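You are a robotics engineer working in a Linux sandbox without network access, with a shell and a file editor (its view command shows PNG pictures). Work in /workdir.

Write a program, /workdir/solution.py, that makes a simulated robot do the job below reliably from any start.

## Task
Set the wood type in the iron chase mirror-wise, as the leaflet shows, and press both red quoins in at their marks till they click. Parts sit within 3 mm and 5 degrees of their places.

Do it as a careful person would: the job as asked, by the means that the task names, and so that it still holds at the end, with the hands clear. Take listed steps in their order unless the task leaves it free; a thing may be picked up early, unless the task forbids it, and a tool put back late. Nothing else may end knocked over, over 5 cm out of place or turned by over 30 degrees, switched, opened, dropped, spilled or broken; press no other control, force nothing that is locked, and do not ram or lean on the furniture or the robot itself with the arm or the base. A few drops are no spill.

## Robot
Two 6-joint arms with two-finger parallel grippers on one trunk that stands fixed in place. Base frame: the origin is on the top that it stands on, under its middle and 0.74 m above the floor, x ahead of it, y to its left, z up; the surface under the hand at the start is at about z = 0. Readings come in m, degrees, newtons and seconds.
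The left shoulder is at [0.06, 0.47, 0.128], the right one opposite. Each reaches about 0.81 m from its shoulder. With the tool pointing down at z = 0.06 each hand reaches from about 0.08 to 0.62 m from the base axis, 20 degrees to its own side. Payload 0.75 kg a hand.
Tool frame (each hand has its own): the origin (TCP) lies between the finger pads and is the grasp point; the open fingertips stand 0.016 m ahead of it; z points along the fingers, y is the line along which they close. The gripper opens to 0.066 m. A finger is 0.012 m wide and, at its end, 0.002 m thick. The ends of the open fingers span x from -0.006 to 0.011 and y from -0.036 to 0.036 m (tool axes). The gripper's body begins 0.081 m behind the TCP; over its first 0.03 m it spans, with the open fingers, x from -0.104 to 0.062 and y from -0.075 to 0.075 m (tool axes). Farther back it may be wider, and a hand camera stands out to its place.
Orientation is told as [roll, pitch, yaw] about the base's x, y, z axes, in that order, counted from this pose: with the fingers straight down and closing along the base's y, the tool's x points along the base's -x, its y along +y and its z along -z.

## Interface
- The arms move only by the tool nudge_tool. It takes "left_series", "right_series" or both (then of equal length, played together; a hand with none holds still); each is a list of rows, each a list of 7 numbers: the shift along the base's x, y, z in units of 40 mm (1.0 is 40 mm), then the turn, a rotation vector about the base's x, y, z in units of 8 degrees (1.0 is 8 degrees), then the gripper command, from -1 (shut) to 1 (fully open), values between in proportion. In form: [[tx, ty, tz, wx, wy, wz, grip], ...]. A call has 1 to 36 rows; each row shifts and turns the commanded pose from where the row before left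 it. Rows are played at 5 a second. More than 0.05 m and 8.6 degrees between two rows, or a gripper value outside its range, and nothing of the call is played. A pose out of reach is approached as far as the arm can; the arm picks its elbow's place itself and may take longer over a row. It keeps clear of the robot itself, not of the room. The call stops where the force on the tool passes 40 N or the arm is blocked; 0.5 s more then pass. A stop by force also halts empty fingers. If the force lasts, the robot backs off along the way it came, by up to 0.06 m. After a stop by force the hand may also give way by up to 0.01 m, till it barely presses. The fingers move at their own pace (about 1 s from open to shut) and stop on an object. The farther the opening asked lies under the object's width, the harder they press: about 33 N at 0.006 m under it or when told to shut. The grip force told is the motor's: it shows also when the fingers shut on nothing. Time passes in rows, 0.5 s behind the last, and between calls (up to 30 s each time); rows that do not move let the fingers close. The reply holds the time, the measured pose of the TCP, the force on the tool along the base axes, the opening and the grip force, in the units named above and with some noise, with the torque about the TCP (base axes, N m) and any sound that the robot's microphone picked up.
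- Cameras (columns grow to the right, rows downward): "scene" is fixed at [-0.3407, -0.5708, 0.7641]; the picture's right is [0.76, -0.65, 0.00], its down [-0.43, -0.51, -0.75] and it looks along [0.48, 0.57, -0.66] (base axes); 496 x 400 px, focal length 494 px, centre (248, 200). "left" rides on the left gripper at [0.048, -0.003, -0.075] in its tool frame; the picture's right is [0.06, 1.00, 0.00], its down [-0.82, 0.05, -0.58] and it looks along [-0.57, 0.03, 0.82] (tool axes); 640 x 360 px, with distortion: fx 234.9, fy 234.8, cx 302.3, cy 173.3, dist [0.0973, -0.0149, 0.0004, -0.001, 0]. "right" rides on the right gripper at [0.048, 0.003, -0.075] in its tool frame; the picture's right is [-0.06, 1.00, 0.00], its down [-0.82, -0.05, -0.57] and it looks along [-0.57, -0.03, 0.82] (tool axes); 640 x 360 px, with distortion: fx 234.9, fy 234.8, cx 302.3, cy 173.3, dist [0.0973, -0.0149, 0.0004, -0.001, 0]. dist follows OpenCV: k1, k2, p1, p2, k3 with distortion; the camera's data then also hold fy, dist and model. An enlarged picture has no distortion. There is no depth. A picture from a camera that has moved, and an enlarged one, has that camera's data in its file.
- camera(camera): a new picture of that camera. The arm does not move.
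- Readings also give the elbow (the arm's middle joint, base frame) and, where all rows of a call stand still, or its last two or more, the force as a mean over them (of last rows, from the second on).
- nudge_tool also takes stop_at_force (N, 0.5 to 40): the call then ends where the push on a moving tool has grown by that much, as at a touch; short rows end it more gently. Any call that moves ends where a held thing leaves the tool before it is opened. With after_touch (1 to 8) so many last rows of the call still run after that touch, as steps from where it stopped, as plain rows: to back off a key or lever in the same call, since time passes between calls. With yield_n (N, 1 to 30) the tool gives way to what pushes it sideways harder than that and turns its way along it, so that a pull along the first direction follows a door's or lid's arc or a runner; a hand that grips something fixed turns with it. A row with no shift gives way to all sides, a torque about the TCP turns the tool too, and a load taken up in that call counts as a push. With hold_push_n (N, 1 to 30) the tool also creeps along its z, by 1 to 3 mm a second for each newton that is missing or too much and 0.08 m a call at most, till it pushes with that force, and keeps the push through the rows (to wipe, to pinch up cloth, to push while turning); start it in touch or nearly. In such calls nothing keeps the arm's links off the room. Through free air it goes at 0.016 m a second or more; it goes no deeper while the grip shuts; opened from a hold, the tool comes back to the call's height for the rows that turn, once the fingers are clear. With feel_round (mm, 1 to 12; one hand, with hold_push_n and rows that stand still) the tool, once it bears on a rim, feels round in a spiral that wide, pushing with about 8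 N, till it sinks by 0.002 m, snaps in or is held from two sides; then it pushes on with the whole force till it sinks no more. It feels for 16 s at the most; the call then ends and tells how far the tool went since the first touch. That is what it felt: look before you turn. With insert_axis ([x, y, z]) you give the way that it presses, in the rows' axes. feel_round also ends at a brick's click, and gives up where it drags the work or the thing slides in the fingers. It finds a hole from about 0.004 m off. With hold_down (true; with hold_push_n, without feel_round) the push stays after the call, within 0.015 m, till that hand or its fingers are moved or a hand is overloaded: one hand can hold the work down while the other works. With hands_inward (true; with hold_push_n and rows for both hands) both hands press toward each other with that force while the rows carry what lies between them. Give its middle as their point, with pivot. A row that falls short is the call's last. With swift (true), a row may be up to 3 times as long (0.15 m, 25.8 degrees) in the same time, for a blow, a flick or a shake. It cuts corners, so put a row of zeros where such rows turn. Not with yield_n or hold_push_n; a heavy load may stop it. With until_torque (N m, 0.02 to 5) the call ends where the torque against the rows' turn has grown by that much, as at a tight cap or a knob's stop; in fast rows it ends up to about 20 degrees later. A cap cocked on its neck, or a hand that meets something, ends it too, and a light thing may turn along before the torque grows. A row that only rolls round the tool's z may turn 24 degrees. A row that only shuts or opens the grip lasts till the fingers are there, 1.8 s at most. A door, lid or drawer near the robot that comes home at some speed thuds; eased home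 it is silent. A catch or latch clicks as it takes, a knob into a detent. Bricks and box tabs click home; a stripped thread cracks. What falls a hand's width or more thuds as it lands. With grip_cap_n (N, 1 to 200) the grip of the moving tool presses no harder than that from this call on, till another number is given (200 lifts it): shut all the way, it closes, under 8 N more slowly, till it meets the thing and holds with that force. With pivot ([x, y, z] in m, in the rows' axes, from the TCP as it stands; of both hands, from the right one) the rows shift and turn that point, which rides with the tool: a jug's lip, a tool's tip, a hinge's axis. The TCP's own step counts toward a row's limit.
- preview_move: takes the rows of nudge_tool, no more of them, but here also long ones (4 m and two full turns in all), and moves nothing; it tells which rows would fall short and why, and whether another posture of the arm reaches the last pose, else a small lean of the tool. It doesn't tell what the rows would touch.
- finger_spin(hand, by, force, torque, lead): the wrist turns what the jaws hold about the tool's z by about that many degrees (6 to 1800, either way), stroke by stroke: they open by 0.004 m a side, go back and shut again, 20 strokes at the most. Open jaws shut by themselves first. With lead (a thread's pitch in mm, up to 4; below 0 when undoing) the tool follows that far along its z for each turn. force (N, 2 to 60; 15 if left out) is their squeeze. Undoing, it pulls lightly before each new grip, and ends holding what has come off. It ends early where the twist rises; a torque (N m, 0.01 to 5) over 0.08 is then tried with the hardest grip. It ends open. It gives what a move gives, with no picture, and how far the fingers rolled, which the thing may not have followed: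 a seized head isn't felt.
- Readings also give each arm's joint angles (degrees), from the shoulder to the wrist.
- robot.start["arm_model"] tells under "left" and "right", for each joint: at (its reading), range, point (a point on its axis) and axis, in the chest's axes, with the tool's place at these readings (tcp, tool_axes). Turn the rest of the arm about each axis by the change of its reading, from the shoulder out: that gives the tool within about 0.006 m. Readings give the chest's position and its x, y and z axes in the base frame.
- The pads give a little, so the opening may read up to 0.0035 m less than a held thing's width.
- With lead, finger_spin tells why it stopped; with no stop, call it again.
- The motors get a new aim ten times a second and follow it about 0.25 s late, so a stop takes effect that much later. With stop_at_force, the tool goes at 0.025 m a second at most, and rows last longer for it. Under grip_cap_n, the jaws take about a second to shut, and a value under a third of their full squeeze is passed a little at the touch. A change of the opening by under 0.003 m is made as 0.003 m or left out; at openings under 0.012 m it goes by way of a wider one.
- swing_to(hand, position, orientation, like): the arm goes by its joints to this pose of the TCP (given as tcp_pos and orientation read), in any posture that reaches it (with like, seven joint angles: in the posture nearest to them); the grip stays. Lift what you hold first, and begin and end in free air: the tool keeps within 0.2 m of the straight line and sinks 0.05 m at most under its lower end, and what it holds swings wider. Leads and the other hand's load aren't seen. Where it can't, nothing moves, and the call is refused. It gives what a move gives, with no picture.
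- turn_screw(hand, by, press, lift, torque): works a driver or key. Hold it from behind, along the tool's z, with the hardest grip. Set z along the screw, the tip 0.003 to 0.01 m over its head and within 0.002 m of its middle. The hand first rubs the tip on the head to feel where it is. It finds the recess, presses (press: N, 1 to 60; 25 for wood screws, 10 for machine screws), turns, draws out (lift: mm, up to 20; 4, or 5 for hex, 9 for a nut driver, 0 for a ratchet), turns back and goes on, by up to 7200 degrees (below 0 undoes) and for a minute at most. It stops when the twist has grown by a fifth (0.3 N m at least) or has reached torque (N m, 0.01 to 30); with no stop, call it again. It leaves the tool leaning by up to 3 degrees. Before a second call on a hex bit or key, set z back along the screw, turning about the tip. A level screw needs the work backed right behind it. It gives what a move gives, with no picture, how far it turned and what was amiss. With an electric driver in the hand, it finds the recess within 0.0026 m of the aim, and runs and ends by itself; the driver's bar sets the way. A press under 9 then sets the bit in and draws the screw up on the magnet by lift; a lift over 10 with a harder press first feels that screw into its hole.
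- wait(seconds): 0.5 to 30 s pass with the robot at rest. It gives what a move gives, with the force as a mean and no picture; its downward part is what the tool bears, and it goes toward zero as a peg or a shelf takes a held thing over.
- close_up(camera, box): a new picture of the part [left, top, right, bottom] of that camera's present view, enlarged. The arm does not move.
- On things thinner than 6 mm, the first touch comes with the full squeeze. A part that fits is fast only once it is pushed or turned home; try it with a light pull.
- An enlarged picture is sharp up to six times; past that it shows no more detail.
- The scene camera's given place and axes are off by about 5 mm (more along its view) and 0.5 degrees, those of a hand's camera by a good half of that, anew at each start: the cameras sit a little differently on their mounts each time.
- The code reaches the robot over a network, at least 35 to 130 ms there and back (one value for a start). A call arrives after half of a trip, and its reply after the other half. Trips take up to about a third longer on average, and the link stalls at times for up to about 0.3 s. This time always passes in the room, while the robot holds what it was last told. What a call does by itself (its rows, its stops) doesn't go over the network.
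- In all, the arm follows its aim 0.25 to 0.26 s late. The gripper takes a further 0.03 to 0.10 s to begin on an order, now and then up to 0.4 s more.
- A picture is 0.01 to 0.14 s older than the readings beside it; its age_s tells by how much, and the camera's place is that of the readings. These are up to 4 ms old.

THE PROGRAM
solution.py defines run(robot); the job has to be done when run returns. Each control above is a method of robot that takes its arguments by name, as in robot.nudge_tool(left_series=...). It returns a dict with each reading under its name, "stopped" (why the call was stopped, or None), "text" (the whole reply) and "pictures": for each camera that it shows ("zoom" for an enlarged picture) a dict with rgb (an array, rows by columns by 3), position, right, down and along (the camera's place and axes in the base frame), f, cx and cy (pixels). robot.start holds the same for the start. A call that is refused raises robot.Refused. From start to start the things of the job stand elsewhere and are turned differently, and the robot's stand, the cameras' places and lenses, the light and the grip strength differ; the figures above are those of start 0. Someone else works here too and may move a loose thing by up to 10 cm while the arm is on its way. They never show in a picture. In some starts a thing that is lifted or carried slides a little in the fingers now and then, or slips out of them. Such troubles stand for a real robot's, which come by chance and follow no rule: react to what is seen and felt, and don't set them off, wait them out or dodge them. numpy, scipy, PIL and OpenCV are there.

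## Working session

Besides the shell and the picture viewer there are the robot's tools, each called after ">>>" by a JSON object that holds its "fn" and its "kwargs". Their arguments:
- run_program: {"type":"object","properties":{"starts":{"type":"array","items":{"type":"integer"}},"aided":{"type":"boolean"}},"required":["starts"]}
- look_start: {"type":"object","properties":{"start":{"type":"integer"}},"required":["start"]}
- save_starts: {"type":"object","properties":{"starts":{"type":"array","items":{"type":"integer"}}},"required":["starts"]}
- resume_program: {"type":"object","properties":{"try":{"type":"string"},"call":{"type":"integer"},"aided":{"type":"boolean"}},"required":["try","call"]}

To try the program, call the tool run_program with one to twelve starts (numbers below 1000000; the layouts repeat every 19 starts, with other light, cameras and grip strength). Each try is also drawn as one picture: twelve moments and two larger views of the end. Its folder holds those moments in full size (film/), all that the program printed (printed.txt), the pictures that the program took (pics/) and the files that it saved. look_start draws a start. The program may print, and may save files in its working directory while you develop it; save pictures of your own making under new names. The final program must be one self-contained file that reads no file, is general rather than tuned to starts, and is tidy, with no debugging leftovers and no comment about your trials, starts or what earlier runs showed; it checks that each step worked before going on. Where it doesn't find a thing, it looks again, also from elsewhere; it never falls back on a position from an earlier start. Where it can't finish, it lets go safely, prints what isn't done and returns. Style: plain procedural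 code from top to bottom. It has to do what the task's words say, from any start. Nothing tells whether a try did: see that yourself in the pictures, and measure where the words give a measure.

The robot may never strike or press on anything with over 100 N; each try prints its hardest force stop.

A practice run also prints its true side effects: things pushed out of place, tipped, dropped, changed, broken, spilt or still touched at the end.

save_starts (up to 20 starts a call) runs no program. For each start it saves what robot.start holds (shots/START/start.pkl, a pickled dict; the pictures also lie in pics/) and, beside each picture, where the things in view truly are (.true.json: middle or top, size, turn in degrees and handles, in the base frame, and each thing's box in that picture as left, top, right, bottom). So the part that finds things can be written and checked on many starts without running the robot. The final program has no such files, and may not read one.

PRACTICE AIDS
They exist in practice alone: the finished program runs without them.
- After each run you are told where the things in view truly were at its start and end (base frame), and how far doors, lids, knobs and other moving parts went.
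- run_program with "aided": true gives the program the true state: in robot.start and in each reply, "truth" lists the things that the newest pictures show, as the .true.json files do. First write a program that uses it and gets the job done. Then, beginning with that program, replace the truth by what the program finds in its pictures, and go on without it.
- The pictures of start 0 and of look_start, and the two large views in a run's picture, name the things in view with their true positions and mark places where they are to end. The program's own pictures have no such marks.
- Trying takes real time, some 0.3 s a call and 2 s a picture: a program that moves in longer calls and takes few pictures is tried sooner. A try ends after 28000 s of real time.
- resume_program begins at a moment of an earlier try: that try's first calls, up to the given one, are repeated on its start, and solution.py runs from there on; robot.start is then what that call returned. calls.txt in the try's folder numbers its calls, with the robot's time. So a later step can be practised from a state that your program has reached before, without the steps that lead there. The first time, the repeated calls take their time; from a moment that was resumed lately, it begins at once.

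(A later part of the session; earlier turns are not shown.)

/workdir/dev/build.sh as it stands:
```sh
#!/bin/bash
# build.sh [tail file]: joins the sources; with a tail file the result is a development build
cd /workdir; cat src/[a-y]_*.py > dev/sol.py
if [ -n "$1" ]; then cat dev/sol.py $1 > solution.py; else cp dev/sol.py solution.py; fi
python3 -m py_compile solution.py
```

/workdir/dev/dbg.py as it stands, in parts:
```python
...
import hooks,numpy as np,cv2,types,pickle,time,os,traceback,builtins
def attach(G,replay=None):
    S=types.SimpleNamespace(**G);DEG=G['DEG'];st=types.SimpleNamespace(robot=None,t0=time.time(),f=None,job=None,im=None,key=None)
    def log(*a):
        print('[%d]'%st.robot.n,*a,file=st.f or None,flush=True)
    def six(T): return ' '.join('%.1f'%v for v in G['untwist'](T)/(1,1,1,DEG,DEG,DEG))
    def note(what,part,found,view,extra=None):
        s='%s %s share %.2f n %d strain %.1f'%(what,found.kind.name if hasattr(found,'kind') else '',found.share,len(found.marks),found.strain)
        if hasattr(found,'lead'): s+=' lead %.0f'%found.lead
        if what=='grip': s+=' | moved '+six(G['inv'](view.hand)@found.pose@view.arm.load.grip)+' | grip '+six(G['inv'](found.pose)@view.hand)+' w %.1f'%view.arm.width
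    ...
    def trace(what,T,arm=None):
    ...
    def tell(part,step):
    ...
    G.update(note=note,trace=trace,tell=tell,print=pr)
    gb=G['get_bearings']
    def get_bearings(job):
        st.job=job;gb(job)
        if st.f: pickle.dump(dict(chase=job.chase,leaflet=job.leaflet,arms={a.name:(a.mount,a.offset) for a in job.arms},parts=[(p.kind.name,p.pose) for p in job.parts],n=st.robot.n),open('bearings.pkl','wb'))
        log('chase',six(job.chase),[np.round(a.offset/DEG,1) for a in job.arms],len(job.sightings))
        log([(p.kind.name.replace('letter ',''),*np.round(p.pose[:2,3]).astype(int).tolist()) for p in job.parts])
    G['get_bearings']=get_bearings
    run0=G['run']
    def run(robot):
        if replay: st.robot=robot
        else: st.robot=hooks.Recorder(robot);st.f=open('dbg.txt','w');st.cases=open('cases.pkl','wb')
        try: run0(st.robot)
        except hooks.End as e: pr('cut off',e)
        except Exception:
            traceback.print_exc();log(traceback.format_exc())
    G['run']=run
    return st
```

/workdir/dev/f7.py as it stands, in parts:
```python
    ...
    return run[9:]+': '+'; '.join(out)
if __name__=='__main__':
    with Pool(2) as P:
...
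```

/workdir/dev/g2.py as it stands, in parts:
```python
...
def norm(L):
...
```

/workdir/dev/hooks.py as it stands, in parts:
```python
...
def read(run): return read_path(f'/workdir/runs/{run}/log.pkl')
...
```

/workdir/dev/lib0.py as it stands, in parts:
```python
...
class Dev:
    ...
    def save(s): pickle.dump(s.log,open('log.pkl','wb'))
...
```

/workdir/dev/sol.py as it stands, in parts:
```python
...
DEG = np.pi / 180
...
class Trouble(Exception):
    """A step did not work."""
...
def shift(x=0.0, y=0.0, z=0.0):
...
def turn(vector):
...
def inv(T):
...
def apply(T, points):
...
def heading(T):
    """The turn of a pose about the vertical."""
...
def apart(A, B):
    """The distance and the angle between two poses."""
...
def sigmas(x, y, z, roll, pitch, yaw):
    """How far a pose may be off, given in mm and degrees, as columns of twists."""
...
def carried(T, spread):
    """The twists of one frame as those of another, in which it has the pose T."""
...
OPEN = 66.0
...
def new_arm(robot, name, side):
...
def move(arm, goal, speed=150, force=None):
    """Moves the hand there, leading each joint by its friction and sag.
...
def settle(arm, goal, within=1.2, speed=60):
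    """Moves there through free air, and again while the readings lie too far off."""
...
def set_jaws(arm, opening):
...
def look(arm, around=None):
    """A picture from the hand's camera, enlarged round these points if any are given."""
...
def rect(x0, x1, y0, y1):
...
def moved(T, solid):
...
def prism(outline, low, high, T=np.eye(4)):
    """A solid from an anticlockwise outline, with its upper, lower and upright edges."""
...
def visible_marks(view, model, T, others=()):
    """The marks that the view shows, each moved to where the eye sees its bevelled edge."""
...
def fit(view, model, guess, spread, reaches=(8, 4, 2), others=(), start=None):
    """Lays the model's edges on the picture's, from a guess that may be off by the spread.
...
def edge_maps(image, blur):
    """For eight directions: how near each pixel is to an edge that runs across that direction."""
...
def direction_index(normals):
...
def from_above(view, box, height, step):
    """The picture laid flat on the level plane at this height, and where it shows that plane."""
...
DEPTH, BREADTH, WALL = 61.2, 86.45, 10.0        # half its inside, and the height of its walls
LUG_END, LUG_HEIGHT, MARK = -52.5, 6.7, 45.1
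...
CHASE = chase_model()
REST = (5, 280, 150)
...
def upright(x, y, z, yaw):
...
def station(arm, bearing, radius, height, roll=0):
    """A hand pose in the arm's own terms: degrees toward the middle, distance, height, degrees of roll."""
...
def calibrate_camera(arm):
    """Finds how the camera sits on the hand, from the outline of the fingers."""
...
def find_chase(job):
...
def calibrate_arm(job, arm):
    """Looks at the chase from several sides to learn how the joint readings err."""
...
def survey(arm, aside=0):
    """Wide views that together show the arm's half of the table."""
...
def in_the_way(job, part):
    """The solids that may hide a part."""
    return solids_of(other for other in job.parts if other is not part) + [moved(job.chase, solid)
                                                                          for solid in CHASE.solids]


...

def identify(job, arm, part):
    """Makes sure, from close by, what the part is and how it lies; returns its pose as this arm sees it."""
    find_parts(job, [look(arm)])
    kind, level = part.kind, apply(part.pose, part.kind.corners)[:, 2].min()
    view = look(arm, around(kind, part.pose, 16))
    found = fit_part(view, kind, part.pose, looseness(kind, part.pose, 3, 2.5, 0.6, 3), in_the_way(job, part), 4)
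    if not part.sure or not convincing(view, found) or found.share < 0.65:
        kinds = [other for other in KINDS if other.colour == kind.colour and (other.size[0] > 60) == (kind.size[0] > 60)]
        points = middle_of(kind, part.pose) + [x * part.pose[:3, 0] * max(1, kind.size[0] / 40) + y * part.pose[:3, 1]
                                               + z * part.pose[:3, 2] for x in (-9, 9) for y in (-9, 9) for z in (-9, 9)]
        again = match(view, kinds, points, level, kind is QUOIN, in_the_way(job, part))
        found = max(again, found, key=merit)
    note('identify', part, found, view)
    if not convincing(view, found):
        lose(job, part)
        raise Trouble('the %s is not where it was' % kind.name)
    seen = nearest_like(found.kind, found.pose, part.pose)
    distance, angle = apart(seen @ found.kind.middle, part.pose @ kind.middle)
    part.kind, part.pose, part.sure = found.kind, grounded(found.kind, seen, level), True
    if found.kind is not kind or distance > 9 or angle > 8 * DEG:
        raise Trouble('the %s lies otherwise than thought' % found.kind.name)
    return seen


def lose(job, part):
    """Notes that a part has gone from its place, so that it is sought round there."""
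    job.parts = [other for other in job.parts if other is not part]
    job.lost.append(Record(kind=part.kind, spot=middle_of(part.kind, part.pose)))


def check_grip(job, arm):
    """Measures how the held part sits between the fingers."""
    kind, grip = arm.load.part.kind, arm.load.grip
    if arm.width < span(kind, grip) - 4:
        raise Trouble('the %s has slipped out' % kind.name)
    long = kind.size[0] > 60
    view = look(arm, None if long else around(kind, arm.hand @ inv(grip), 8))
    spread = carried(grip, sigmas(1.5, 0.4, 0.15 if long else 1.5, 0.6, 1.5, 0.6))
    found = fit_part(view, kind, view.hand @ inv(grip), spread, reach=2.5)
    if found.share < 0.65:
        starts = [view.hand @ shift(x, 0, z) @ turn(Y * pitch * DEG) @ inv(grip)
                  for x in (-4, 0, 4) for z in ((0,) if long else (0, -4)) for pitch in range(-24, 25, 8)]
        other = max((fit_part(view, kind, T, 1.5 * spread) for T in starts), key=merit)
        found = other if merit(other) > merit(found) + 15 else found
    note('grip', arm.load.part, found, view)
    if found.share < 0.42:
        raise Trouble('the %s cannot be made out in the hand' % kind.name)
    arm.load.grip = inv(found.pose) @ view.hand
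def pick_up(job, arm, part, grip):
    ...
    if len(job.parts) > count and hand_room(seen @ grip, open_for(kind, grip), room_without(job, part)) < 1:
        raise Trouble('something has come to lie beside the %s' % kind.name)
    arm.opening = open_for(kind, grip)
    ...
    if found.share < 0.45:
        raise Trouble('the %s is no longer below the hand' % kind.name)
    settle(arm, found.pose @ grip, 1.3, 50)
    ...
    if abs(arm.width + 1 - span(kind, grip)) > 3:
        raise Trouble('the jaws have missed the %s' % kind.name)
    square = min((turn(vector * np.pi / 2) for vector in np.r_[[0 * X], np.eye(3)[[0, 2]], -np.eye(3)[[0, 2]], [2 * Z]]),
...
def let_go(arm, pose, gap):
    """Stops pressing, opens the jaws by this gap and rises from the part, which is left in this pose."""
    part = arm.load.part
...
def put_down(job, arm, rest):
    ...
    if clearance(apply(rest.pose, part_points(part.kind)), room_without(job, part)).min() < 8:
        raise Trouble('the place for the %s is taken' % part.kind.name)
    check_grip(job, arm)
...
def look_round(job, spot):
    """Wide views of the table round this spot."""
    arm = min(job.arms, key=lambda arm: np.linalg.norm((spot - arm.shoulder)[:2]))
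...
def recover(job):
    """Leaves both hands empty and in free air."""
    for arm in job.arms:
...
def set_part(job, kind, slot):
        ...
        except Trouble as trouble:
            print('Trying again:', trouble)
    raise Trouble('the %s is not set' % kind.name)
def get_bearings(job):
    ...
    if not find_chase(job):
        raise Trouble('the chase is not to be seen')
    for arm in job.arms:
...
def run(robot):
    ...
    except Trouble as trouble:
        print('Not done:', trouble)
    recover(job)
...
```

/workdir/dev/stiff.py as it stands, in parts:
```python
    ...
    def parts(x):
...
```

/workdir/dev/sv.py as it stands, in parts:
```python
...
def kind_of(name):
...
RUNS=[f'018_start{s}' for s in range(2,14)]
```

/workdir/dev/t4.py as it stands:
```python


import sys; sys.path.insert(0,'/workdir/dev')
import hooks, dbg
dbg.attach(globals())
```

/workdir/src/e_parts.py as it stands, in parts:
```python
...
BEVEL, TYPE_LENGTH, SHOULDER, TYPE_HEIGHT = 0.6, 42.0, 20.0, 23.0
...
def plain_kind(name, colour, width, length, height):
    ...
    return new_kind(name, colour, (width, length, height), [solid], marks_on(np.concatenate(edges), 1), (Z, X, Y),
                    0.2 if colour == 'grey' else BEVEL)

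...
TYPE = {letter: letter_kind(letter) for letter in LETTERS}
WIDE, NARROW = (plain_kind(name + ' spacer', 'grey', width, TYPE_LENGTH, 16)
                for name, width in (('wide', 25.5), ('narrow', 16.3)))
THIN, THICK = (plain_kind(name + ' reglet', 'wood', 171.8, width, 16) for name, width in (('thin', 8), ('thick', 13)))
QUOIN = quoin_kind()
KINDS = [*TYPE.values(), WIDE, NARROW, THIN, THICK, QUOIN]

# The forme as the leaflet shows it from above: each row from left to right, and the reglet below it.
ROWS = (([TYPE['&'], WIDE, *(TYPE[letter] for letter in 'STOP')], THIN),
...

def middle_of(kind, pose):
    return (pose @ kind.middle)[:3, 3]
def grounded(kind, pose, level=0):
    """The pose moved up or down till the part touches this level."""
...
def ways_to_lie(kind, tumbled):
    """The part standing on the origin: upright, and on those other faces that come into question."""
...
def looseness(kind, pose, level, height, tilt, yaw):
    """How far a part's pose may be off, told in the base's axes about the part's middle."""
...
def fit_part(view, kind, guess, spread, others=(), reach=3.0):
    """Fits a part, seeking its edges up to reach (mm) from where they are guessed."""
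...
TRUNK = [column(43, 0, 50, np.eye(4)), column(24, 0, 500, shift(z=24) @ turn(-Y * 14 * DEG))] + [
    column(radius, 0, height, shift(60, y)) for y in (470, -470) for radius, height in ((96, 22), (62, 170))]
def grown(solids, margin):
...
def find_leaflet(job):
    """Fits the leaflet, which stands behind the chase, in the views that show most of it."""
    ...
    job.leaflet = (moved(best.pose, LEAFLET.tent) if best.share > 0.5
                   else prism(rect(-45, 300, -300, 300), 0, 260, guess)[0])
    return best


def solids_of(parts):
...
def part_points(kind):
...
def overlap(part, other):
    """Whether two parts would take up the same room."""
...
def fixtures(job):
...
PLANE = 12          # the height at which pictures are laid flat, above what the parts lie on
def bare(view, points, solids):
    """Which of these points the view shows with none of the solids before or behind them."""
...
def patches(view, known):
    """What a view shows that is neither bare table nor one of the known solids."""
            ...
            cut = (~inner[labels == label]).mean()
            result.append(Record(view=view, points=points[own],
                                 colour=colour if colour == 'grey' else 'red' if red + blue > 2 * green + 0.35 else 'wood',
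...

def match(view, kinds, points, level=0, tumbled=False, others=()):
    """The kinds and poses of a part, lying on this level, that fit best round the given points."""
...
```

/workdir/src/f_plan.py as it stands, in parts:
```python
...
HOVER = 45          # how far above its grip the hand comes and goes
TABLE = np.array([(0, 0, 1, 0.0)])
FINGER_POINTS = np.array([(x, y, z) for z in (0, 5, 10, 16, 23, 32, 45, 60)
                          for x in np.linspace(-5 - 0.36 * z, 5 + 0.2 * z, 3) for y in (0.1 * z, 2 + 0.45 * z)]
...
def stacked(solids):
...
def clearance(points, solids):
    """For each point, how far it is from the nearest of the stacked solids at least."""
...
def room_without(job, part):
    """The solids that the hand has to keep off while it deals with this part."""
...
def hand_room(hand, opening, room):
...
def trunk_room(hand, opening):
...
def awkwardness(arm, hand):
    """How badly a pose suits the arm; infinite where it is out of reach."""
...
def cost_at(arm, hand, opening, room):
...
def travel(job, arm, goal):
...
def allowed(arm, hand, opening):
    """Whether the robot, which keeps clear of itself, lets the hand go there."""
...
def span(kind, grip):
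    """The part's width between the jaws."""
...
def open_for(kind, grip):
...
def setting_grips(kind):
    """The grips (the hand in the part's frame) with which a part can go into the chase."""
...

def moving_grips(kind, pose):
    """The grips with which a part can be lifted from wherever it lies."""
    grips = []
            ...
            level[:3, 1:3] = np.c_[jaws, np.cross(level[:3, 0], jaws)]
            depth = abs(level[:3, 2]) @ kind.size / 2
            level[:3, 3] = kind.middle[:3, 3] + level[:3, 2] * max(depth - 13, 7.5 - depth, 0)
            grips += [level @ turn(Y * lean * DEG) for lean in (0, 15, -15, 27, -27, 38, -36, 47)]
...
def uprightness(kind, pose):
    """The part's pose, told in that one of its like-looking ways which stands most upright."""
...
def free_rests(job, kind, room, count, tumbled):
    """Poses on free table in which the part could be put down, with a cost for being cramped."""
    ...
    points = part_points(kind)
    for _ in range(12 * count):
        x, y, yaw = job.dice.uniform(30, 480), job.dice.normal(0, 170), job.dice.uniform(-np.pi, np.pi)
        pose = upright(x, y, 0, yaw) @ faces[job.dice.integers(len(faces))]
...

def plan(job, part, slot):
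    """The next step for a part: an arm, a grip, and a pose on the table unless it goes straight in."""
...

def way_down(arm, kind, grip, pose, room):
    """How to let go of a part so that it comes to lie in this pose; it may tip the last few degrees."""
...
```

```bash
cd /workdir; cp -r src src_v1; python3 - <<'E'
p='src/e_parts.py';s=open(p).read()
s=s.replace("0.2 if colour == 'grey' else BEVEL","0.28 if colour == 'grey' else BEVEL")
old=s[s.index("def match("):]
s=s.replace(old,'''def match(view, kinds, points, level, fallen, others):
    """Fits of those kinds and poses of a part, lying on this level, that suit the picture round the given points.

    The fallen kind may lie on any of its faces, and lean.
    """
    eye, middle = view.camera[:3, 3], np.round(points.mean(0))
    spots = cv2.convexHull(np.round((points - middle)[:, :2] / 2).clip(-99, 99).astype(np.int32) + 100)
    spots = 2 * (np.argwhere(cv2.fillConvexPoly(np.zeros((200, 200), np.uint8), spots, 1))[:, ::-1] - 100)
    size = abs(spots).max() + 110
    image, seen = from_above(view, (middle[0] - size, middle[0] + size, middle[1] - size, middle[1] + size),
                             level + PLANE, 1)
    maps = np.where(seen, edge_maps(image, 2.5) - 0.4, 0)
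    guesses = []
    for kind in kinds:
        sparse = Record(**{**vars(kind), 'marks': kind.marks[::3]})
        for rest in ways_to_lie(kind, kind is fallen):
            tries = []
            for yaw in np.arange(0, 2 * np.pi, 6 / kind.size.max()):
                T = upright(middle[0], middle[1], level, yaw) @ rest
                marks = visible_marks(view, sparse, T)
                ends = apply(T, np.stack([marks[:, 0], marks[:, 0] + marks[:, 1]])) - eye
                flat = (eye + ends * (level + PLANE - eye[2]) / ends[..., 2:] - middle)[..., :2]
                u, v = (np.round(flat[0]).astype(int) + spots[:, None] + size).clip(0, 2 * size - 1).transpose(2, 0, 1)
                scores = maps[direction_index((flat[1] - flat[0])[:, ::-1] * (1, -1)), v, u].sum(1)
                tries.append((scores.max(), yaw, shift(*spots[scores.argmax()]) @ T))
            _, yaw, _ = best = max(tries, key=lambda one: one[0])
            reverse = max((one for one in tries if np.cos(one[1] - yaw) < 0), key=lambda one: one[0])
            guesses += [(score, kind, T) for score, _, T in (best, reverse)]
    guesses.sort(key=lambda guess: -guess[0])
    return sorted((fit_part(view, kind, T, looseness(kind, T, 2.5, 2, 0.5, 4), others)
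                   for rank, (_, kind, T) in enumerate(guesses) if rank < 10 or kind is fallen), key=merit)


def convincing(view, found):
    """Whether a fit lies on enough edges and, for a spacer, on a light grey face."""
    if found.share < 0.55 or found.hits < 1.2 * found.kind.size[:2].sum():
        return False
    if found.kind.colour != 'grey':
        return True
    middle = middle_of(found.kind, found.pose)
    face, table = (np.log(np.median(image[seen], axis=0) + 8) if seen.any() else np.zeros(3) for image, seen in (
        from_above(view, (middle[0] - half, middle[0] + half, middle[1] - half, middle[1] + half),
                   apply(found.pose, found.kind.corners)[:, 2].max(), half / 12) for half in (6, 60)))
    return (face - table).mean() > 0.05 and np.ptp(face - table) < 0.13


def recognise(job, views, points, kinds, level, fallen):
    """The part that best explains what several views show at one spot, or None."""
    others = solids_of(job.parts)
    best, rivals = Record(merit=0), {}
    for guess in [found for view in views[:2] for found in match(view, kinds, points, level, fallen, others)[-4:]]:
        kind, pose = guess.kind, grounded(guess.kind, guess.pose, level)
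        fits = [fit_part(view, kind, pose, looseness(kind, pose, 2.5, 1.5, 0.5, 2), others, 4) for view in views]
        total = sum(map(merit, fits))
        rivals[kind.name] = max(total, rivals.get(kind.name, total))
        good = [found for view, found in zip(views, fits) if convincing(view, found)]
        if good and total > best.merit:
            part = Record(kind=kind, pose=grounded(kind, good[0].pose, level), sure=False, slot=None,
                          merit=total, rivals=rivals, found=good[0])
            best = best if any(overlap(part, other) for other in job.parts) else part
    return best if best.merit > 0 else None


def find_parts(job, views, fallen=None):
    """Adds the parts that these views show on the table and that are not yet known."""
    known = grown(fixtures(job), 9)
    waiting = sorted((patch for view in views for patch in patches(view, known)), key=lambda patch: patch.rank)
    while True:
        for patch in waiting:
            patch.points = patch.points[bare(patch.view, patch.points, grown(solids_of(job.parts), 7))]
        waiting = [patch for patch in waiting if len(patch.points) >= max(60, 0.25 * patch.size)]
        if not waiting:
            return
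        first = waiting[0]
        alike = [first] + [patch for patch in waiting[1:] if patch.colour == first.colour
                           and np.linalg.norm(patch.points - first.points.mean(0), axis=1).min() < 14][:2]
        points = np.concatenate([patch.points for patch in alike])
        long = np.ptp(points, axis=0).max() > 60
        kinds = [kind for kind in KINDS if kind.colour == first.colour and (long or kind.size[0] < 60)]
        part = recognise(job, [patch.view for patch in alike], points, kinds, 0, fallen)
        if part:
            job.parts.append(part)
        else:
            for patch in alike[:2]:
                patch.points = patch.points[:0]
''')
s=s.replace("result.append(Record(view=view, points=points[own],","result.append(Record(view=view, points=points[own], size=own.sum(),")
open(p,'w').write(s)
E
cat > src/g_hand.py <<'E'
# ---------------------------------------------------------------- handling

def around(kind, pose, margin):
    return apply(pose, kind.corners + margin * np.sign(kind.corners - kind.middle[:3, 3]) * (1, 1, 0.3))


def in_the_way(job, part):
    """The solids that may hide a part."""
    return solids_of(other for other in job.parts if other is not part) + [moved(job.chase, solid)
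                                                                          for solid in CHASE.solids]


def nearest_like(kind, pose, expected):
    return min((pose @ half for half in kind.turns), key=lambda T: apart(T, expected)[1])


def lose(job, part):
    """Notes that a part has gone from its place, so that it is sought round there."""
    job.parts = [other for other in job.parts if other is not part]
    job.lost.append(Record(kind=part.kind, spot=middle_of(part.kind, part.pose)))
    if part.slot:
        part.slot.part = None


def identify(job, arm, part):
    """Makes sure, from close by, what the part is and how it lies; returns its pose as this arm sees it."""
    find_parts(job, [look(arm)])
    kind, level = part.kind, apply(part.pose, part.kind.corners)[:, 2].min()
    view, others = look(arm, around(kind, part.pose, 16)), in_the_way(job, part)
    found = fit_part(view, kind, part.pose, looseness(kind, part.pose, 3, 2.5, 0.6, 3), others, 4)
    if not part.sure or found.share < 0.7:
        fallen = kind if kind is QUOIN or part.pose[2, 2] < 0.9 or part.sure else None
        kinds = [other for other in KINDS if other.colour == kind.colour and (other.size[0] > 60) == (kind.size[0] > 60)
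                 and (other is kind or part.pose[2, 2] > 0.9)]
        points = middle_of(kind, part.pose) + [x * part.pose[:3, 0] * max(1, kind.size[0] / 40) + y * part.pose[:3, 1]
                                               + z * part.pose[:3, 2] for x in (-9, 9) for y in (-9, 9) for z in (-9, 9)]
        found = max(match(view, kinds, points, level, fallen, others) + [found], key=merit)
    note('identify', part, found, view)
    if found.share < 0.55 or found.hits < 1.2 * found.kind.size[:2].sum():
        lose(job, part)
        raise Trouble('the %s is not where it was' % kind.name)
    seen = nearest_like(found.kind, found.pose, part.pose)
    distance, angle = apart(seen @ found.kind.middle, part.pose @ kind.middle)
    part.kind, part.pose, part.sure = found.kind, grounded(found.kind, seen, level), True
    job.parts = [other for other in job.parts if other is part or other.slot or not overlap(part, other)]
    if found.kind is not kind or distance > 9 or angle > 8 * DEG:
        raise Trouble('the %s lies otherwise than thought' % found.kind.name)
    return seen


def check_grip(job, arm):
    """Measures how the held part sits between the fingers."""
    kind, grip = arm.load.part.kind, arm.load.grip
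    if arm.width < span(kind, grip) - 4:
        raise Trouble('the %s has slipped out' % kind.name)
    long = kind.size[0] > 60
    view = look(arm, None if long else around(kind, arm.hand @ inv(grip), 8))
    spread = carried(grip, sigmas(1.5, 0.4, 0.15 if long else 1.5, 0.6, 1.5, 0.6))
    found = fit_part(view, kind, view.hand @ inv(grip), spread, reach=2.5)
    if found.share < 0.72:
        starts = [view.hand @ shift(x, 0, z) @ turn(Y * pitch * DEG) @ inv(grip)
                  for x in (-4, 0, 4) for z in ((0,) if long else (0, -4)) for pitch in range(-24, 25, 8)]
        other = max((fit_part(view, kind, T, 1.5 * spread) for T in starts), key=merit)
        found = other if merit(other) > merit(found) + 15 else found
    note('grip', arm.load.part, found, view)
    if found.share < 0.45:
        raise Trouble('the %s cannot be made out in the hand' % kind.name)
    arm.load.grip = inv(found.pose) @ view.hand


def pick_up(job, part, step):
    kind, arm, grip = part.kind, step.arm, step.grip
    arm.opening = OPEN
    hover = shift(z=HOVER) @ part.pose @ grip
    lookout = shift(z=20) @ hover @ shift(x=50)
    long = kind.size[0] > 60 and cost_at(arm, shift(z=-30) @ lookout, OPEN, room_without(job, part)) < 30
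    travel(job, arm, lookout if long else hover)
    count = len(job.parts)
    seen = identify(job, arm, part)
    if len(job.parts) > count and hand_room(seen @ grip, step.opening, room_without(job, part)) < 1:
        raise Trouble('something has come to lie beside the %s' % kind.name)
    arm.opening = step.opening
    move(arm, shift(z=20) @ seen @ grip, 80)
    view = look(arm, around(kind, seen, 7) if kind.size[0] < 60 else None)
    found = fit_part(view, kind, seen, looseness(kind, seen, 1, 1, 0.3, 0.5), in_the_way(job, part), 2.5)
    note('second', part, found, view)
    if found.share < 0.45:
        raise Trouble('the %s is no longer below the hand' % kind.name)
    settle(arm, found.pose @ grip, 1.3, 50)
    grip = inv(found.pose) @ arm.hand
    set_jaws(arm, 0)
    if abs(arm.width + 1 - span(kind, grip)) > 3:
        raise Trouble('the jaws have missed the %s' % kind.name)
    square = max(np.r_[np.eye(3), -np.eye(3)], key=lambda axis: axis @ grip[:3, 1])
    grip[:3, :3] = turn(np.cross(grip[:3, 1], square))[:3, :3] @ grip[:3, :3]
    grip[:3, 3] -= square * (square @ (grip - kind.middle)[:3, 3])
    arm.load = Record(part=part, grip=grip)
    move(arm, shift(z=HOVER) @ arm.hand, 60)
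    check_grip(job, arm)


def let_go(arm, pose, gap):
    """Stops pressing, opens the jaws by this gap and rises from the part, which is left in this pose."""
    part = arm.load.part
    move(arm, arm.hand, 30, (0, 0, -0.3))
    opening = max(span(part.kind, arm.load.grip) + gap, 12.5)
    part.pose, arm.load = pose, None
    set_jaws(arm, opening)
    move(arm, shift(z=HOVER) @ arm.hand, 40)


def put_down(job, arm, rest):
    part = arm.load.part
    travel(job, arm, shift(z=HOVER) @ rest.release @ arm.load.grip)
    part.pose = arm.hand @ inv(arm.load.grip)
    find_parts(job, [look(arm)])
    if clearance(apply(rest.pose, part_points(part.kind)), room_without(job, part)).min() < 8:
        raise Trouble('the place for the %s is taken' % part.kind.name)
    check_grip(job, arm)
    hand = rest.release @ arm.load.grip
    move(arm, shift(z=6) @ hand, 60)
    move(arm, shift(z=-1.5) @ hand, 20, (0, 0, -1.5))
    let_go(arm, shift(*(arm.hand - hand)[:2, 3]) @ rest.pose, 12)


E
cat > src/h_set.py <<'E'
# ---------------------------------------------------------------- work in the chase

def see_chase(job, view):
    """The chase's pose as this view shows it, which takes up what error is left in the arm's readings."""
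    if view.arm.load:
        view.arm.load.part.pose = view.hand @ inv(view.arm.load.grip)
    spread = carried(inv(job.chase) @ view.hand, sigmas(2.5, 2.5, 2.5, 0.6, 0.6, 0.6))
    found = fit(view, CHASE, job.chase, spread, (12, 6, 3, 2), solids_of(job.parts))
    note('chase', None, found, view)
    return found.pose if found.share > 0.4 else job.chase


def measure(job, view, chase, part, guesses):
    """Finds a part standing on the chase's floor near one of these places; tells whether it is there."""
    kind = part.kind
    others = [moved(chase @ inv(job.chase), solid) for solid in in_the_way(job, part)]
    found = max((fit_part(view, kind, chase @ guess, looseness(kind, guess, 1.5, 0.4, 0.4, 1.5), others, 2)
                 for guess in guesses), key=merit)
    place = inv(chase) @ found.pose
    note('place', part, found, view, place)
    if found.share < 0.55 or place[2, 3] > 2.5 or place[2, 2] < np.cos(3 * DEG):
        return False
    part.pose = job.chase @ place
    return True


def place_of(job, part):
    return inv(job.chase) @ part.pose


def shortfall(job, slot):
    """How far the slot's part has yet to go toward the far wall."""
    return (slot.home - place_of(job, slot.part))[0, 3]


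def measure_close(job, arm, part):
    """Measures a part in the chase from right above it."""
    place = place_of(job, part)
    chase = see_chase(job, look(arm))
    view = look(arm, around(part.kind, chase @ place, 10) if part.kind.size[0] < 60 else None)
    return (measure(job, view, chase, part, [shift(x) @ place for x in (0, -3, 3)])
            or measure(job, view, chase, part, [shift(x, y) @ place @ turn(Z * yaw * DEG * 42 / part.kind.size.max())
                                                for x in (-8, -4, 0, 4) for y in (-6, -2, 2) for yaw in (-10, 0, 10)]))


def inspect(job, slots):
    """Measures where the parts of these slots lie, from above and if need be from close by."""
    x = np.mean([slot.home[0, 3] for slot in slots])
    room = room_without(job, None)
    hands = [job.chase @ shift(x, 0, 125) @ turn(X * lean * DEG) @ turn(Z * np.pi) for lean in (0, 12, -12)]
    _, arm, hand = min(((cost_at(arm, shift(z=-HOVER) @ hand, OPEN, room) + 0.1 * k, arm, hand)
                        for arm in job.arms for k, hand in enumerate(hands)), key=lambda way: way[0])
    arm.opening = OPEN
    travel(job, arm, hand)
    view = look(arm, apply(job.chase, [(x - 65, -112, WALL), (x - 65, 112, WALL), (x + 65, 0, WALL)]))
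    chase = see_chase(job, view)
    for slot in slots:
        part = slot.part
        guesses = [shift(x) @ place_of(job, part) for x in np.arange(shortfall(job, slot), -slot.short - 9, -3)]
        if not measure(job, view, chase, part, guesses):
            _, arm, grip, _ = endings_for(job, part.kind, place_of(job, part))[0]
            arm.opening = OPEN
            travel(job, arm, shift(z=HOVER) @ part.pose @ grip)
            if not measure_close(job, arm, part):
                lose(job, part)


def way_in(job, slot):
    """The pose in which a slot's part is set down, and how far to the right of it it first comes down."""
    def corners(slots):
        return np.concatenate([apply(place_of(job, other.part), other.kind.corners) for other in slots if other.part])

    start, gap = shift(x=-slot.short) @ slot.home, slot.gap
    if slot.kind is THIN:
        start[0, 3] = corners(slot.after)[:, 0].min() - slot.short - THIN.size[1] / 2
    elif slot.after:
        gap += np.clip(apply(start, slot.kind.corners)[:, 1].max() - corners(slot.after)[:, 1].min(), 0, 12)
    return start, gap


def press_part(arm, chase, pose, force):
    """Brings the held part to a pose in the chase and presses; gives the pose that it has got to."""
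    move(arm, chase @ pose @ arm.load.grip, 20, chase[:3, :3] @ force)
    return inv(chase) @ arm.hand @ inv(arm.load.grip)


def set_down(job, arm, slot):
    """Brings the held part down on the chase's floor, against what lies to its left."""
    start, gap = way_in(job, slot)
    left = apply(start, slot.kind.corners)[:, 1].max()
    tilted = shift(y=left) @ turn(-X * slot.tilt) @ shift(y=-left) @ start
    for _ in range(3):
        travel(job, arm, job.chase @ shift(0, -gap, 35) @ tilted @ arm.load.grip)
        check_grip(job, arm)
        chase = see_chase(job, look(arm))
        settle(arm, chase @ shift(0, -gap, 19 if slot.tilt else 24) @ tilted @ arm.load.grip)
        low, weight = shift(0, -gap, slot.low) @ tilted, 2 * bool(slot.tilt)
        if slot.tilt:
            place = press_part(arm, chase, shift(z=6) @ low, (0, 0, 0))
            trace('near', inv(tilted) @ place)
            place = press_part(arm, chase, low, (slot.lean, 0, -weight))
        else:
            settle(arm, chase @ low @ arm.load.grip, 1.2, 40)
            place = inv(chase) @ arm.hand @ inv(arm.load.grip)
        trace('low', inv(tilted) @ place)
        aside = 0.5
        for force in (3, 5.5, 8):
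            for pose in [shift(z=slot.low) @ tilted] * (force == 3) + [start]:
                down = 3 if pose is start else weight
                place = press_part(arm, chase, shift(y=aside) @ pose, (slot.lean, force, -down))
                aside = np.clip(place[1, 3] - pose[1, 3], -3, 7)
                trace('down' if pose is start else 'left', inv(start) @ place)
            if place[2, 3] < (4.5 if slot.kind is QUOIN else 3):
                return chase
        move(arm, arm.hand, 30, (0, 0, 0))
        move(arm, shift(z=30) @ arm.hand, 30)
    raise Trouble('the %s does not go down into its place' % slot.kind.name)


def press_home(arm, hand):
    """Presses down harder and harder till it clicks."""
    for force in (8, 14, 20, 25, 29, 33):
        if 'click' in arm.heard:
            break
        move(arm, hand, 20, -force * Z)
        trace('press %d' % force, inv(hand) @ arm.hand, arm)
    return 'click' in arm.heard


def insert(job, arm, slot):
    part = arm.load.part
    arm.heard = ''
    chase = set_down(job, arm, slot)
    if part.kind is QUOIN:
        slot.clicked = press_home(arm, arm.hand)
    place = inv(chase) @ arm.hand @ inv(arm.load.grip)
    let_go(arm, job.chase @ upright(*place[:2, 3], 0, heading(place)), 4)
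    set_jaws(arm, OPEN)
    if not measure_close(job, arm, part):
        lose(job, part)
        raise Trouble('the %s is not where it was set down' % part.kind.name)
    slot.part, part.slot = part, slot


def push_home(job, slots, force):
    """Pushes parts toward the far wall with the tips of the shut fingers, leaning so that they touch them low."""
    fingers = [turn(-Y * 28 * DEG) @ shift(x=-2) @ turn(Z * yaw) for yaw in (np.pi / 2, -np.pi / 2)]
    outside = stacked(grown([job.leaflet], 15) + grown(TRUNK, 25))
    places = [place_of(job, slot.part) for slot in slots]
    behind = [shift(place[0, 3] - slot.kind.size[1] / 2 - 5, place[1, 3]) for slot, place in zip(slots, places)]
    _, arm, tips = min(((sum(cost_at(arm, job.chase @ spot @ tips, 0, outside) for spot in behind), arm, tips)
                        for arm in job.arms for tips in fingers), key=lambda way: way[0])
    arm.opening = OPEN
    travel(job, arm, job.chase @ shift(z=50) @ behind[len(slots) // 2] @ tips)
    chase = see_chase(job, look(arm))
    set_jaws(arm, 0)
    for slot, spot in zip(slots, behind):
        first, last = (12.5, 8.5) if slot.kind is THICK else (6, 5.5)
        home = shift(slot.home[0, 3] - slot.kind.size[1] / 2, spot[1, 3], last)
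        move(arm, chase @ shift(z=30) @ spot @ tips, 60)
        settle(arm, chase @ shift(z=first) @ spot @ tips, 2, 40)
        move(arm, chase @ home @ tips, 20, chase[:3, 0] * force)
        trace('push ' + slot.kind.name, inv(home) @ inv(chase) @ arm.hand @ inv(tips))
        move(arm, shift(*chase[:3, :3] @ (-5, 0, 1)) @ arm.hand, 30, (0, 0, 0))
        trace('back', inv(home) @ inv(chase) @ arm.hand @ inv(tips))
        move(arm, shift(*chase[:3, :3] @ (-6, 0, 22)) @ arm.hand, 50)
    move(arm, shift(z=30) @ arm.hand, 60)


E
cat > src/i_run.py <<'E'
# ---------------------------------------------------------------- the job

def new_slot(kind, home, after, short, low, tilt=0, gap=3.5, lean=0):
    """Where a part belongs in the chase, and how it goes in after those of the given slots.

    It comes down this much short of its place and a gap to the right of it, till its left end is this
    low over the floor. Tilted (degrees), it rests with its right end on the rim while it slides left.
    It leans (N) on what lies beyond it.
    """
    return Record(kind=kind, home=home, after=after, short=short, low=low, tilt=tilt * DEG, gap=gap, lean=lean,
                  part=None, clicked=False)


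def new_row(kinds, far, short):
    left, slots = BREADTH, []
    for kind in kinds:
        home = upright(far - TYPE_LENGTH / 2, left - 0.25 - kind.size[0] / 2, 0, -np.pi / 2)
        slots.append(new_slot(kind, home, slots[-1:], short, 14 if len(slots) == len(kinds) - 1 else 2.5))
        left -= kind.size[0] + 0.25
    return slots


def new_stages():
    """The slots in the leaflet's order, in groups that are filled and then pushed home together."""
    first, thin, second, thick, quoins = DEPTH - np.cumsum([0, TYPE_LENGTH, THIN.size[1], TYPE_LENGTH, THICK.size[1]])
    row = new_row(FIRST_ROW, first, 6.5)
    groups = (row + [new_slot(THIN, upright((thin + second) / 2, 0, 0, -np.pi / 2), row, 9, 0, 3.3, 6)],
              new_row(SECOND_ROW, second, 9),
              [new_slot(THICK, upright((thick + quoins) / 2, 0, 0, -np.pi / 2), [], 6.3, 0, 3.3, 6, 0.5)],
              [new_slot(QUOIN, shift((quoins - DEPTH) / 2, y), [], 0, 2, 6.5, 3.5, 0.5) for y in (MARK, -MARK)])
    return [Record(slots=slots, forces=[3, 5, 8], measured=True) for slots in groups]


def look_round(job, spot):
    """Wide views of the table round this spot."""
    arm = min(job.arms, key=lambda arm: np.linalg.norm((spot - arm.shoulder)[:2]))
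    line = spot - arm.shoulder
    bearing, radius = -arm.side * np.arctan2(line[1], line[0]) / DEG, np.hypot(*line[:2])
    views = []
    for roll, aside, short in ((0, 0, 0), (90, 0, 0), (-90, 0, 0), (0, 0, 90), (45, -70, -30), (-45, 70, -30)):
        distance = np.clip(radius - short, 190, 480)
        hand = station(arm, bearing + aside / distance / DEG, distance, 170, roll)
        if cost_at(arm, shift(z=-HOVER) @ hand, OPEN, room_without(job, None)) < 20 and trunk_room(hand, OPEN) > 40:
            arm.opening = OPEN
            travel(job, arm, hand)
            views.append(look(arm))
    return views


def choose(job, slot):
    """A loose part that is of the slot's kind, or else the likeliest to be; looks for more where there is none."""
    kind = slot.kind
    while job.lost:
        lost = job.lost.pop()
        find_parts(job, look_round(job, lost.spot), lost.kind)
    while True:
        loose = [part for part in job.parts if part.slot is None and part.kind.colour == kind.colour]
        fitting = [part for part in loose if part.kind is kind]
        if fitting:
            return min(fitting, key=lambda part: abs(part.pose[1, 3] - (job.chase @ slot.home)[1, 3]))
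        doubtful = [part for part in loose if not part.sure and part.rivals.get(kind.name, 0) > 0.6 * part.merit]
        if doubtful:
            part = max(doubtful, key=lambda part: part.rivals[kind.name] / part.merit)
            part.kind = kind
            return part
        if not job.surveys:
            return None
        aside = job.surveys.pop()
        for arm in job.arms:
            arm.opening = OPEN
            travel(job, arm, station(arm, *REST))
            find_parts(job, survey(arm, aside), kind)


def recover(job):
    """Leaves both hands empty and in free air."""
    for arm in job.arms:
        load = arm.load
        if load and arm.width < span(load.part.kind, load.grip) - 4:
            load.part.pose, arm.load = arm.hand @ inv(load.grip), None
            lose(job, load.part)
        if arm.load is None and 1 < arm.width < 50 and arm.opening == 0:
            set_jaws(arm, arm.width + 6)
        if arm.hand[2, 3] < 55:
            move(arm, shift(z=60 - arm.hand[2, 3]) @ arm.hand, 40)
        if arm.load:
            kind, room = load.part.kind, room_without(job, load.part)
            rests = [way_down(arm, kind, load.grip, pose, room) for pose, _ in free_rests(job, kind, room, 400, True)]
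            put_down(job, arm, min(rests, key=lambda rest: rest.cost))


def next_step(job):
    """Does the first thing that is missing; tells whether there was anything that could be done."""
    for stage in job.stages:
        for slot in stage.slots:
            if slot.part is None:
                part = choose(job, slot)
                if part is None:
                    return False
                step = plan(job, part, way_in(job, slot)[0])
                tell(part, step)
                part.pose = part.pose @ step.half
                pick_up(job, part, step)
                if step.rest:
                    put_down(job, step.arm, step.rest)
                else:
                    insert(job, step.arm, slot)
                return True
        if not stage.measured:
            inspect(job, stage.slots)
            stage.measured = True
            return True
        short = [slot for slot in stage.slots if slot.kind is not QUOIN and shortfall(job, slot) > 1.5]
        if short and stage.forces:
            stage.measured = False
            push_home(job, stage.slots[-1:] if stage.slots[-1].kind is THIN else short, stage.forces.pop(0))
            for slot in short:
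                slot.part.pose = shift(*job.chase[:3, 0] * shortfall(job, slot)) @ slot.part.pose
            return True
    return False


def get_bearings(job):
    for arm in job.arms:
        calibrate_camera(arm)
    for arm in job.arms:
        job.views += survey(arm)
    if not find_chase(job):
        raise Trouble('the chase is not to be seen')
    for arm in job.arms:
        calibrate_arm(job, arm)
    find_leaflet(job)
    find_parts(job, job.views)


def set_forme(job):
    troubles = 0
    for _ in range(90):
        try:
            recover(job)
            if not next_step(job):
                break
        except Trouble as trouble:
            print('Trying again:', trouble)
            troubles += 1
            if troubles > 30:
                break
    for stage in job.stages:
        inspect(job, [slot for slot in stage.slots if slot.part])


def run(robot):
    job = Record(arms=[new_arm(robot, 'left', 1), new_arm(robot, 'right', -1)], views=[], sightings=[], parts=[],
                 lost=[], stages=new_stages(), surveys=[-5, 5], dice=np.random.default_rng(0))
    try:
        get_bearings(job)
        set_forme(job)
    except Trouble as trouble:
        print('Not done:', trouble)
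    recover(job)
    for arm in job.arms:
        travel(job, arm, station(arm, *REST))
E
python3 - <<'E'
p='/workdir/src/e_parts.py';s=open(p).read()
old=s[s.index("# The forme as the leaflet shows"):s.index("def middle_of")]
s=s.replace(old,'''# The rows of the forme from left to right, as the leaflet shows them from above.
FIRST_ROW = [TYPE['&'], WIDE, *(TYPE[letter] for letter in 'STOP')]
SECOND_ROW = [NARROW, *(TYPE[letter] for letter in 'STNIRP')]


''')
s=s.replace("""                   else prism(rect(-45, 300, -300, 300), 0, 260, guess)[0])
    return best
""","""                   else prism(rect(-10, 300, -300, 300), 0, 260, guess)[0])
""")
open(p,'w').write(s)
p='/workdir/src/f_plan.py';s=open(p).read()
s=s.replace("TABLE = np.array([(0, 0, 1, 0.0)])\n","")
old=s[s.index("def plan("):s.index("def way_down")]
s=s.replace(old,'''def endings_for(job, kind, place):
    """The arms and grips that can hold a part at this place in the chase, the best first."""
    outside = stacked(grown([job.leaflet], 15) + grown(TRUNK, 32))
    endings = []
    for arm in job.arms:
        for grip in setting_grips(kind):
            hand = job.chase @ place @ grip
            cost = cost_at(arm, hand, span(kind, grip) + 5, outside) + awkwardness(arm, hand)
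            endings += [(cost, arm, grip, half) for half in kind.turns[:2]]
    return sorted(endings, key=lambda ending: ending[0])


def plan(job, part, place):
    """The next step for a part: an arm, a grip, and a pose on the table unless it goes straight to its place."""
    kind = part.kind
    part.pose = uprightness(kind, part.pose)
    room = room_without(job, part)
    endings = endings_for(job, kind, place)

    def straight_in(pose, ask):
        best = Record(cost=np.inf)
        for cost, arm, grip, half in endings if pose[2, 2] > 0.98 else ():
            if cost < best.cost:
                hand, opening = pose @ half @ grip, open_for(kind, grip)
                cost += cost_at(arm, hand, opening, room)
                if cost < best.cost and (allowed(arm, hand, opening) if ask else trunk_room(hand, opening) > 32):
                    best = Record(cost=cost, arm=arm, grip=grip, opening=opening, half=half, rest=None)
        return best

    best = straight_in(part.pose, True)
    if best.cost < 6:
        return best
    for spare, depth, brush in ((14, 13, 0), (7, 8, 0), (5, 7, 2)):
        picks = [(cost_at(arm, part.pose @ grip, span(kind, grip) + spare, room - (0, 0, 0, brush)), arm, grip)
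                 for arm in job.arms for grip in moving_grips(kind, part.pose, depth)]
        picks = [(cost, arm, grip) for cost, arm, grip in sorted(picks, key=lambda pick: pick[0])
                 if cost < np.inf and allowed(arm, part.pose @ grip, span(kind, grip) + spare)]
        rests = [(cramp + 5 + min(straight_in(pose, False).cost, 40 - 15 * pose[2, 2] + abs(pose[1, 3]) / 40), pose)
                 for pose, cramp in free_rests(job, kind, room, 350 * bool(picks), part.pose[2, 2] < 0.5)]
        for ahead, pose in sorted(rests, key=lambda rest: rest[0]):
            for cost, arm, grip in picks:
                if cost + ahead >= best.cost:
                    break
                put = way_down(arm, kind, grip, pose, room)
                if cost + ahead + put.cost < best.cost:
                    best = Record(cost=cost + ahead + put.cost, arm=arm, grip=grip, opening=span(kind, grip) + spare,
                                  half=np.eye(4), rest=put)
        if best.cost < np.inf:
            return best
    raise Trouble('no hand can get at the %s' % kind.name)


''')
s=s.replace('''def moving_grips(kind, pose):
    """The grips with which a part can be lifted from wherever it lies."""''','''def moving_grips(kind, pose, depth):
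    """The grips, this far below its top at the most, with which a part can be lifted from wherever it lies."""''')
s=s.replace('''            depth = abs(level[:3, 2]) @ kind.size / 2
            level[:3, 3] = kind.middle[:3, 3] + level[:3, 2] * max(depth - 13, 7.5 - depth, 0)''','''            half = abs(level[:3, 2]) @ kind.size / 2
            level[:3, 3] = kind.middle[:3, 3] + level[:3, 2] * max(half - depth, 7.5 - half, 0)''')
s=s.replace("""    for _ in range(12 * count):
        x, y, yaw""","""    for _ in range(12 * count):
        x, y, yaw""")
open(p,'w').write(s)
E
cat dev/p2.py
```

```text
from p1 import *
from scipy.optimize import minimize
R=[r for r in rows if 'at its end' not in r[6]]
G=np.array([r[4] for r in R]);bad=np.array([r[1] for r in R]);near=np.array([r[0] for r in R])
SH=np.array([r[3].shoulder for r in R]);FR=np.array([joint_frames(r[3],r[5]) for r in R])
def seg(P,a,b):
    d=b-a;t=np.clip(((P-a)*d).sum(-1)/(d*d).sum(-1),0,1);return np.linalg.norm(P-a-t[...,None]*d,axis=-1)
def gaps(p):
    B=p[:24].reshape(6,4);B=np.r_[B,B*(1,-1,1,1)];rb,hb,ru,rp,ax,z0,rp0=p[24:31]
    P=np.einsum('nij,kj->nki',G[:,:3,:3],B[:,:3])+G[:,None,:3,3]
    sh=SH[:,None];k=FR[:,1]@np.array([0,0,300,1.])
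    g=[seg(P,sh*(1,1,0),sh*(1,1,0)+Z*hb)-rb,seg(P,sh,k[:,None,:3])-ru,seg(P,Z*z0,np.array([ax,0,400]))-rp,seg(P,Z*0,Z*z0)-rp0]
    return np.array(g)-B[:,3]
p0=np.r_[0,30,10,10, 0,45,70,25, -70,40,125,35, 25,40,125,35, 60,0,120,35, 0,0,200,40, 65,110,35,22,-120,50,42.]
def loss(p,s):
    g=gaps(p).min((0,2));return np.logaddexp(0,np.where(bad,g,-g)/s).sum()+((p-p0)**2).sum()/25**2
p=p0
for s in (10,5,3):
    p=minimize(loss,p,args=(s,),method='L-BFGS-B',options=dict(maxiter=60,eps=.05)).x
    g=gaps(p);m=g.min((0,2));print(s,'wrong',((m<0)!=bad)[near].sum(),((m<0)!=bad)[~near].sum(),'worst',np.sort(m[bad])[-5:],np.sort(m[~bad])[:5])
print(p[:24].reshape(6,4),p[24:]);print(collections.Counter(zip(g.min(2).argmin(0)[abs(m)<20],g.min(0).argmin(1)[abs(m)<20]%6)))
```

```bash
cd /workdir; python3 - <<'E'
p='dev/dbg.py';s=open(p).read()
s=s.replace("    run0=G['run']\n","""    ns=G['next_step']
    def next_step(job):
        st.job=job
        if st.f:
            os.makedirs('jobs',exist_ok=True);save(G,job,'jobs/%04d.pkl'%st.robot.n)
        return ns(job)
    G['next_step']=next_step
    run0=G['run']
""")
s=s.replace("""        try: run0(st.robot)
""","""        try:
            if resume:
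                job=st.job=restore(G,resume(robot),st.robot);st.robot.n=job.n
                (G.get('after_resume') or G['set_forme'])(job)
            else: run0(st.robot)
            for stage in st.job.stages:
                log('END',' | '.join('%s %s'%(s.kind.name.replace('letter ',''),'-' if s.part is None else ' '.join('%.1f'%v for v in (G['untwist'](G['inv'](s.home)@G['place_of'](st.job,s.part))/(1,1,1,DEG,DEG,DEG))[[1,0,2,5]])) for s in stage.slots))
""")
s=s.replace("def attach(G,replay=None):","""def save(G,job,path):
    class P(pickle.Pickler):
        def persistent_id(s,o):
            if isinstance(o,(hooks.Recorder,hooks.Replay)): return 'robot'
            if isinstance(o,types.SimpleNamespace):
                if hasattr(o,'turns'): return o.name
                if hasattr(o,'tones') or hasattr(o,'hit'): return 'view'
    job.n=job.arms[0].robot.n
    with open(path,'wb') as f: P(f).dump((job,[(a.lens.focal,a.lens.centre,a.lens.dist) for a in job.arms]))
def restore(G,path,robot):
    kinds={k.name:k for k in G['KINDS']}
    class U(pickle.Unpickler):
        def persistent_load(s,i): return robot if i=='robot' else None if i=='view' else kinds[i]
    job,lenses=U(open(path,'rb')).load();job.views=[]
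    for a,(f,c,d) in zip(job.arms,lenses): a.lens=types.SimpleNamespace(focal=f,centre=c,dist=d,rgb=np.zeros((360,640,3),np.uint8))
    return job
def attach(G,replay=None,resume=None):""")
open(p,'w').write(s)
E
dev/build.sh dev/t4.py; cd dev; cat > p3.py <<'E'
from sv import *
from multiprocessing import Pool
def one(run):
    job=load(run);job.parts=[];S.allowed=lambda arm,hand,o:S.trunk_room(hand,o)>25
    for o in job.truth:
        k=kind_of(o['name']);pose=S.upright(*np.array(o['centre'][:2])*1000,0,o['yaw']*S.DEG)
        if k is S.QUOIN:
            if 'quoin' not in o['name']: continue
            pose=pose@S.turn(S.Z*np.pi/2)@S.ways_to_lie(k,False)[1]
        job.parts.append(S.Record(kind=k,pose=pose,slot=None))
    rng=np.random.default_rng(1);out=[];slots=[s for st in S.new_stages() for s in st.slots]
    for part in job.parts:
        k=part.kind;sl=[s for s in slots if s.kind is k]
        if not sl: continue
        p0=part.pose;ways=S.ways_to_lie(k,True);w=rng.integers(1,len(ways))
        if k.size[0]>60: w=2
        part.pose=S.upright(*S.middle_of(k,p0)[:2],0,rng.uniform(-3,3) if k.size[0]<60 else S.heading(p0))@ways[w];t=time.time();res=''
        for i in range(5):
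            try: st=S.plan(job,part,sl[0].home)
            except S.Trouble: res+='X';break
            res+=st.arm.name[0]+'%.0f'%st.cost
            if st.rest is None: break
            part.pose=st.rest.pose
        out.append('%s/%d %s'%(k.name.replace('letter ','')[:5],w,res));part.pose=p0
    return run[9:]+' '+'; '.join(out)
if __name__=='__main__':
    with Pool(2) as P:
        for s in P.imap(one,RUNS[:4]): print(s,flush=True)
E
time OMP_NUM_THREADS=1 python3 p3.py
```

```text
2 P/3 r55r47l14r0; O/2 l16r0; T/5 r13r0; S/5 l13l0; wide /1 l47l14l0; &/5 l13l0; thin /2 l48r48r49r48r48; P/1 l48r13r0; R/5 r13r0; I/2 l13r0; N/1 l13l0; S/2 r13r1; narro/1 l47r17l0; thick/2 r48r48r48r49r47; quoin/2 r46l13l0; quoin/1 r13r0; T/3 l55l47l13r0
3 P/3 l59r13r0; O/2 r13r0; T/5 r13r0; S/5 l13l0; wide /1 l16l0; &/5 l13l0; thin /2 l47l47l48l48l48; P/1 l47l14r0; I/3 r54l45l45l45l45; N/3 r54l46l13l0; T/1 l13l1; S/2 r13r1; narro/1 l14l0; thick/2 r48l48r48r47l48; quoin/2 l46l46l46r13r0; quoin/1 r13l0; R/3 r54l47l46r13r0
4 P/3 r54l45r14r0; O/2 l13r0; T/5 r54r47l15l1; S/5 l13l0; wide /1 l47l47l47r14r1; &/5 r13l0; thin /2 l50l50l49l50l50; P/1 l14r0; R/5 r54r48r47r47l13; I/2 l13l0; N/1 r13r0; T/2 l13r0; S/2 r46l13l0; narro/1 l14l0; thick/2 r48r50r49r48r49; quoin/3 r55r47r46r13l0
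5 P/3 r55l46r46l14l1; O/2 l46l13l0; T/5 r19r1; S/5 l55l48l14l0; wide /1 l13l0; &/5 l13l0; thin /2 l48l47r48r48r47; P/1 l13r0; R/5 r13r0; I/2 l46l46l13l0; N/1 r47r47r16r1; T/2 l13l0; S/2 r13l0; narro/1 l16l0; thick/2 r47r47r47r48r49; quoin/3 X; quoin/2 l13l0
real	0m16.738s
user	0m31.717s
sys	0m0.332s
```

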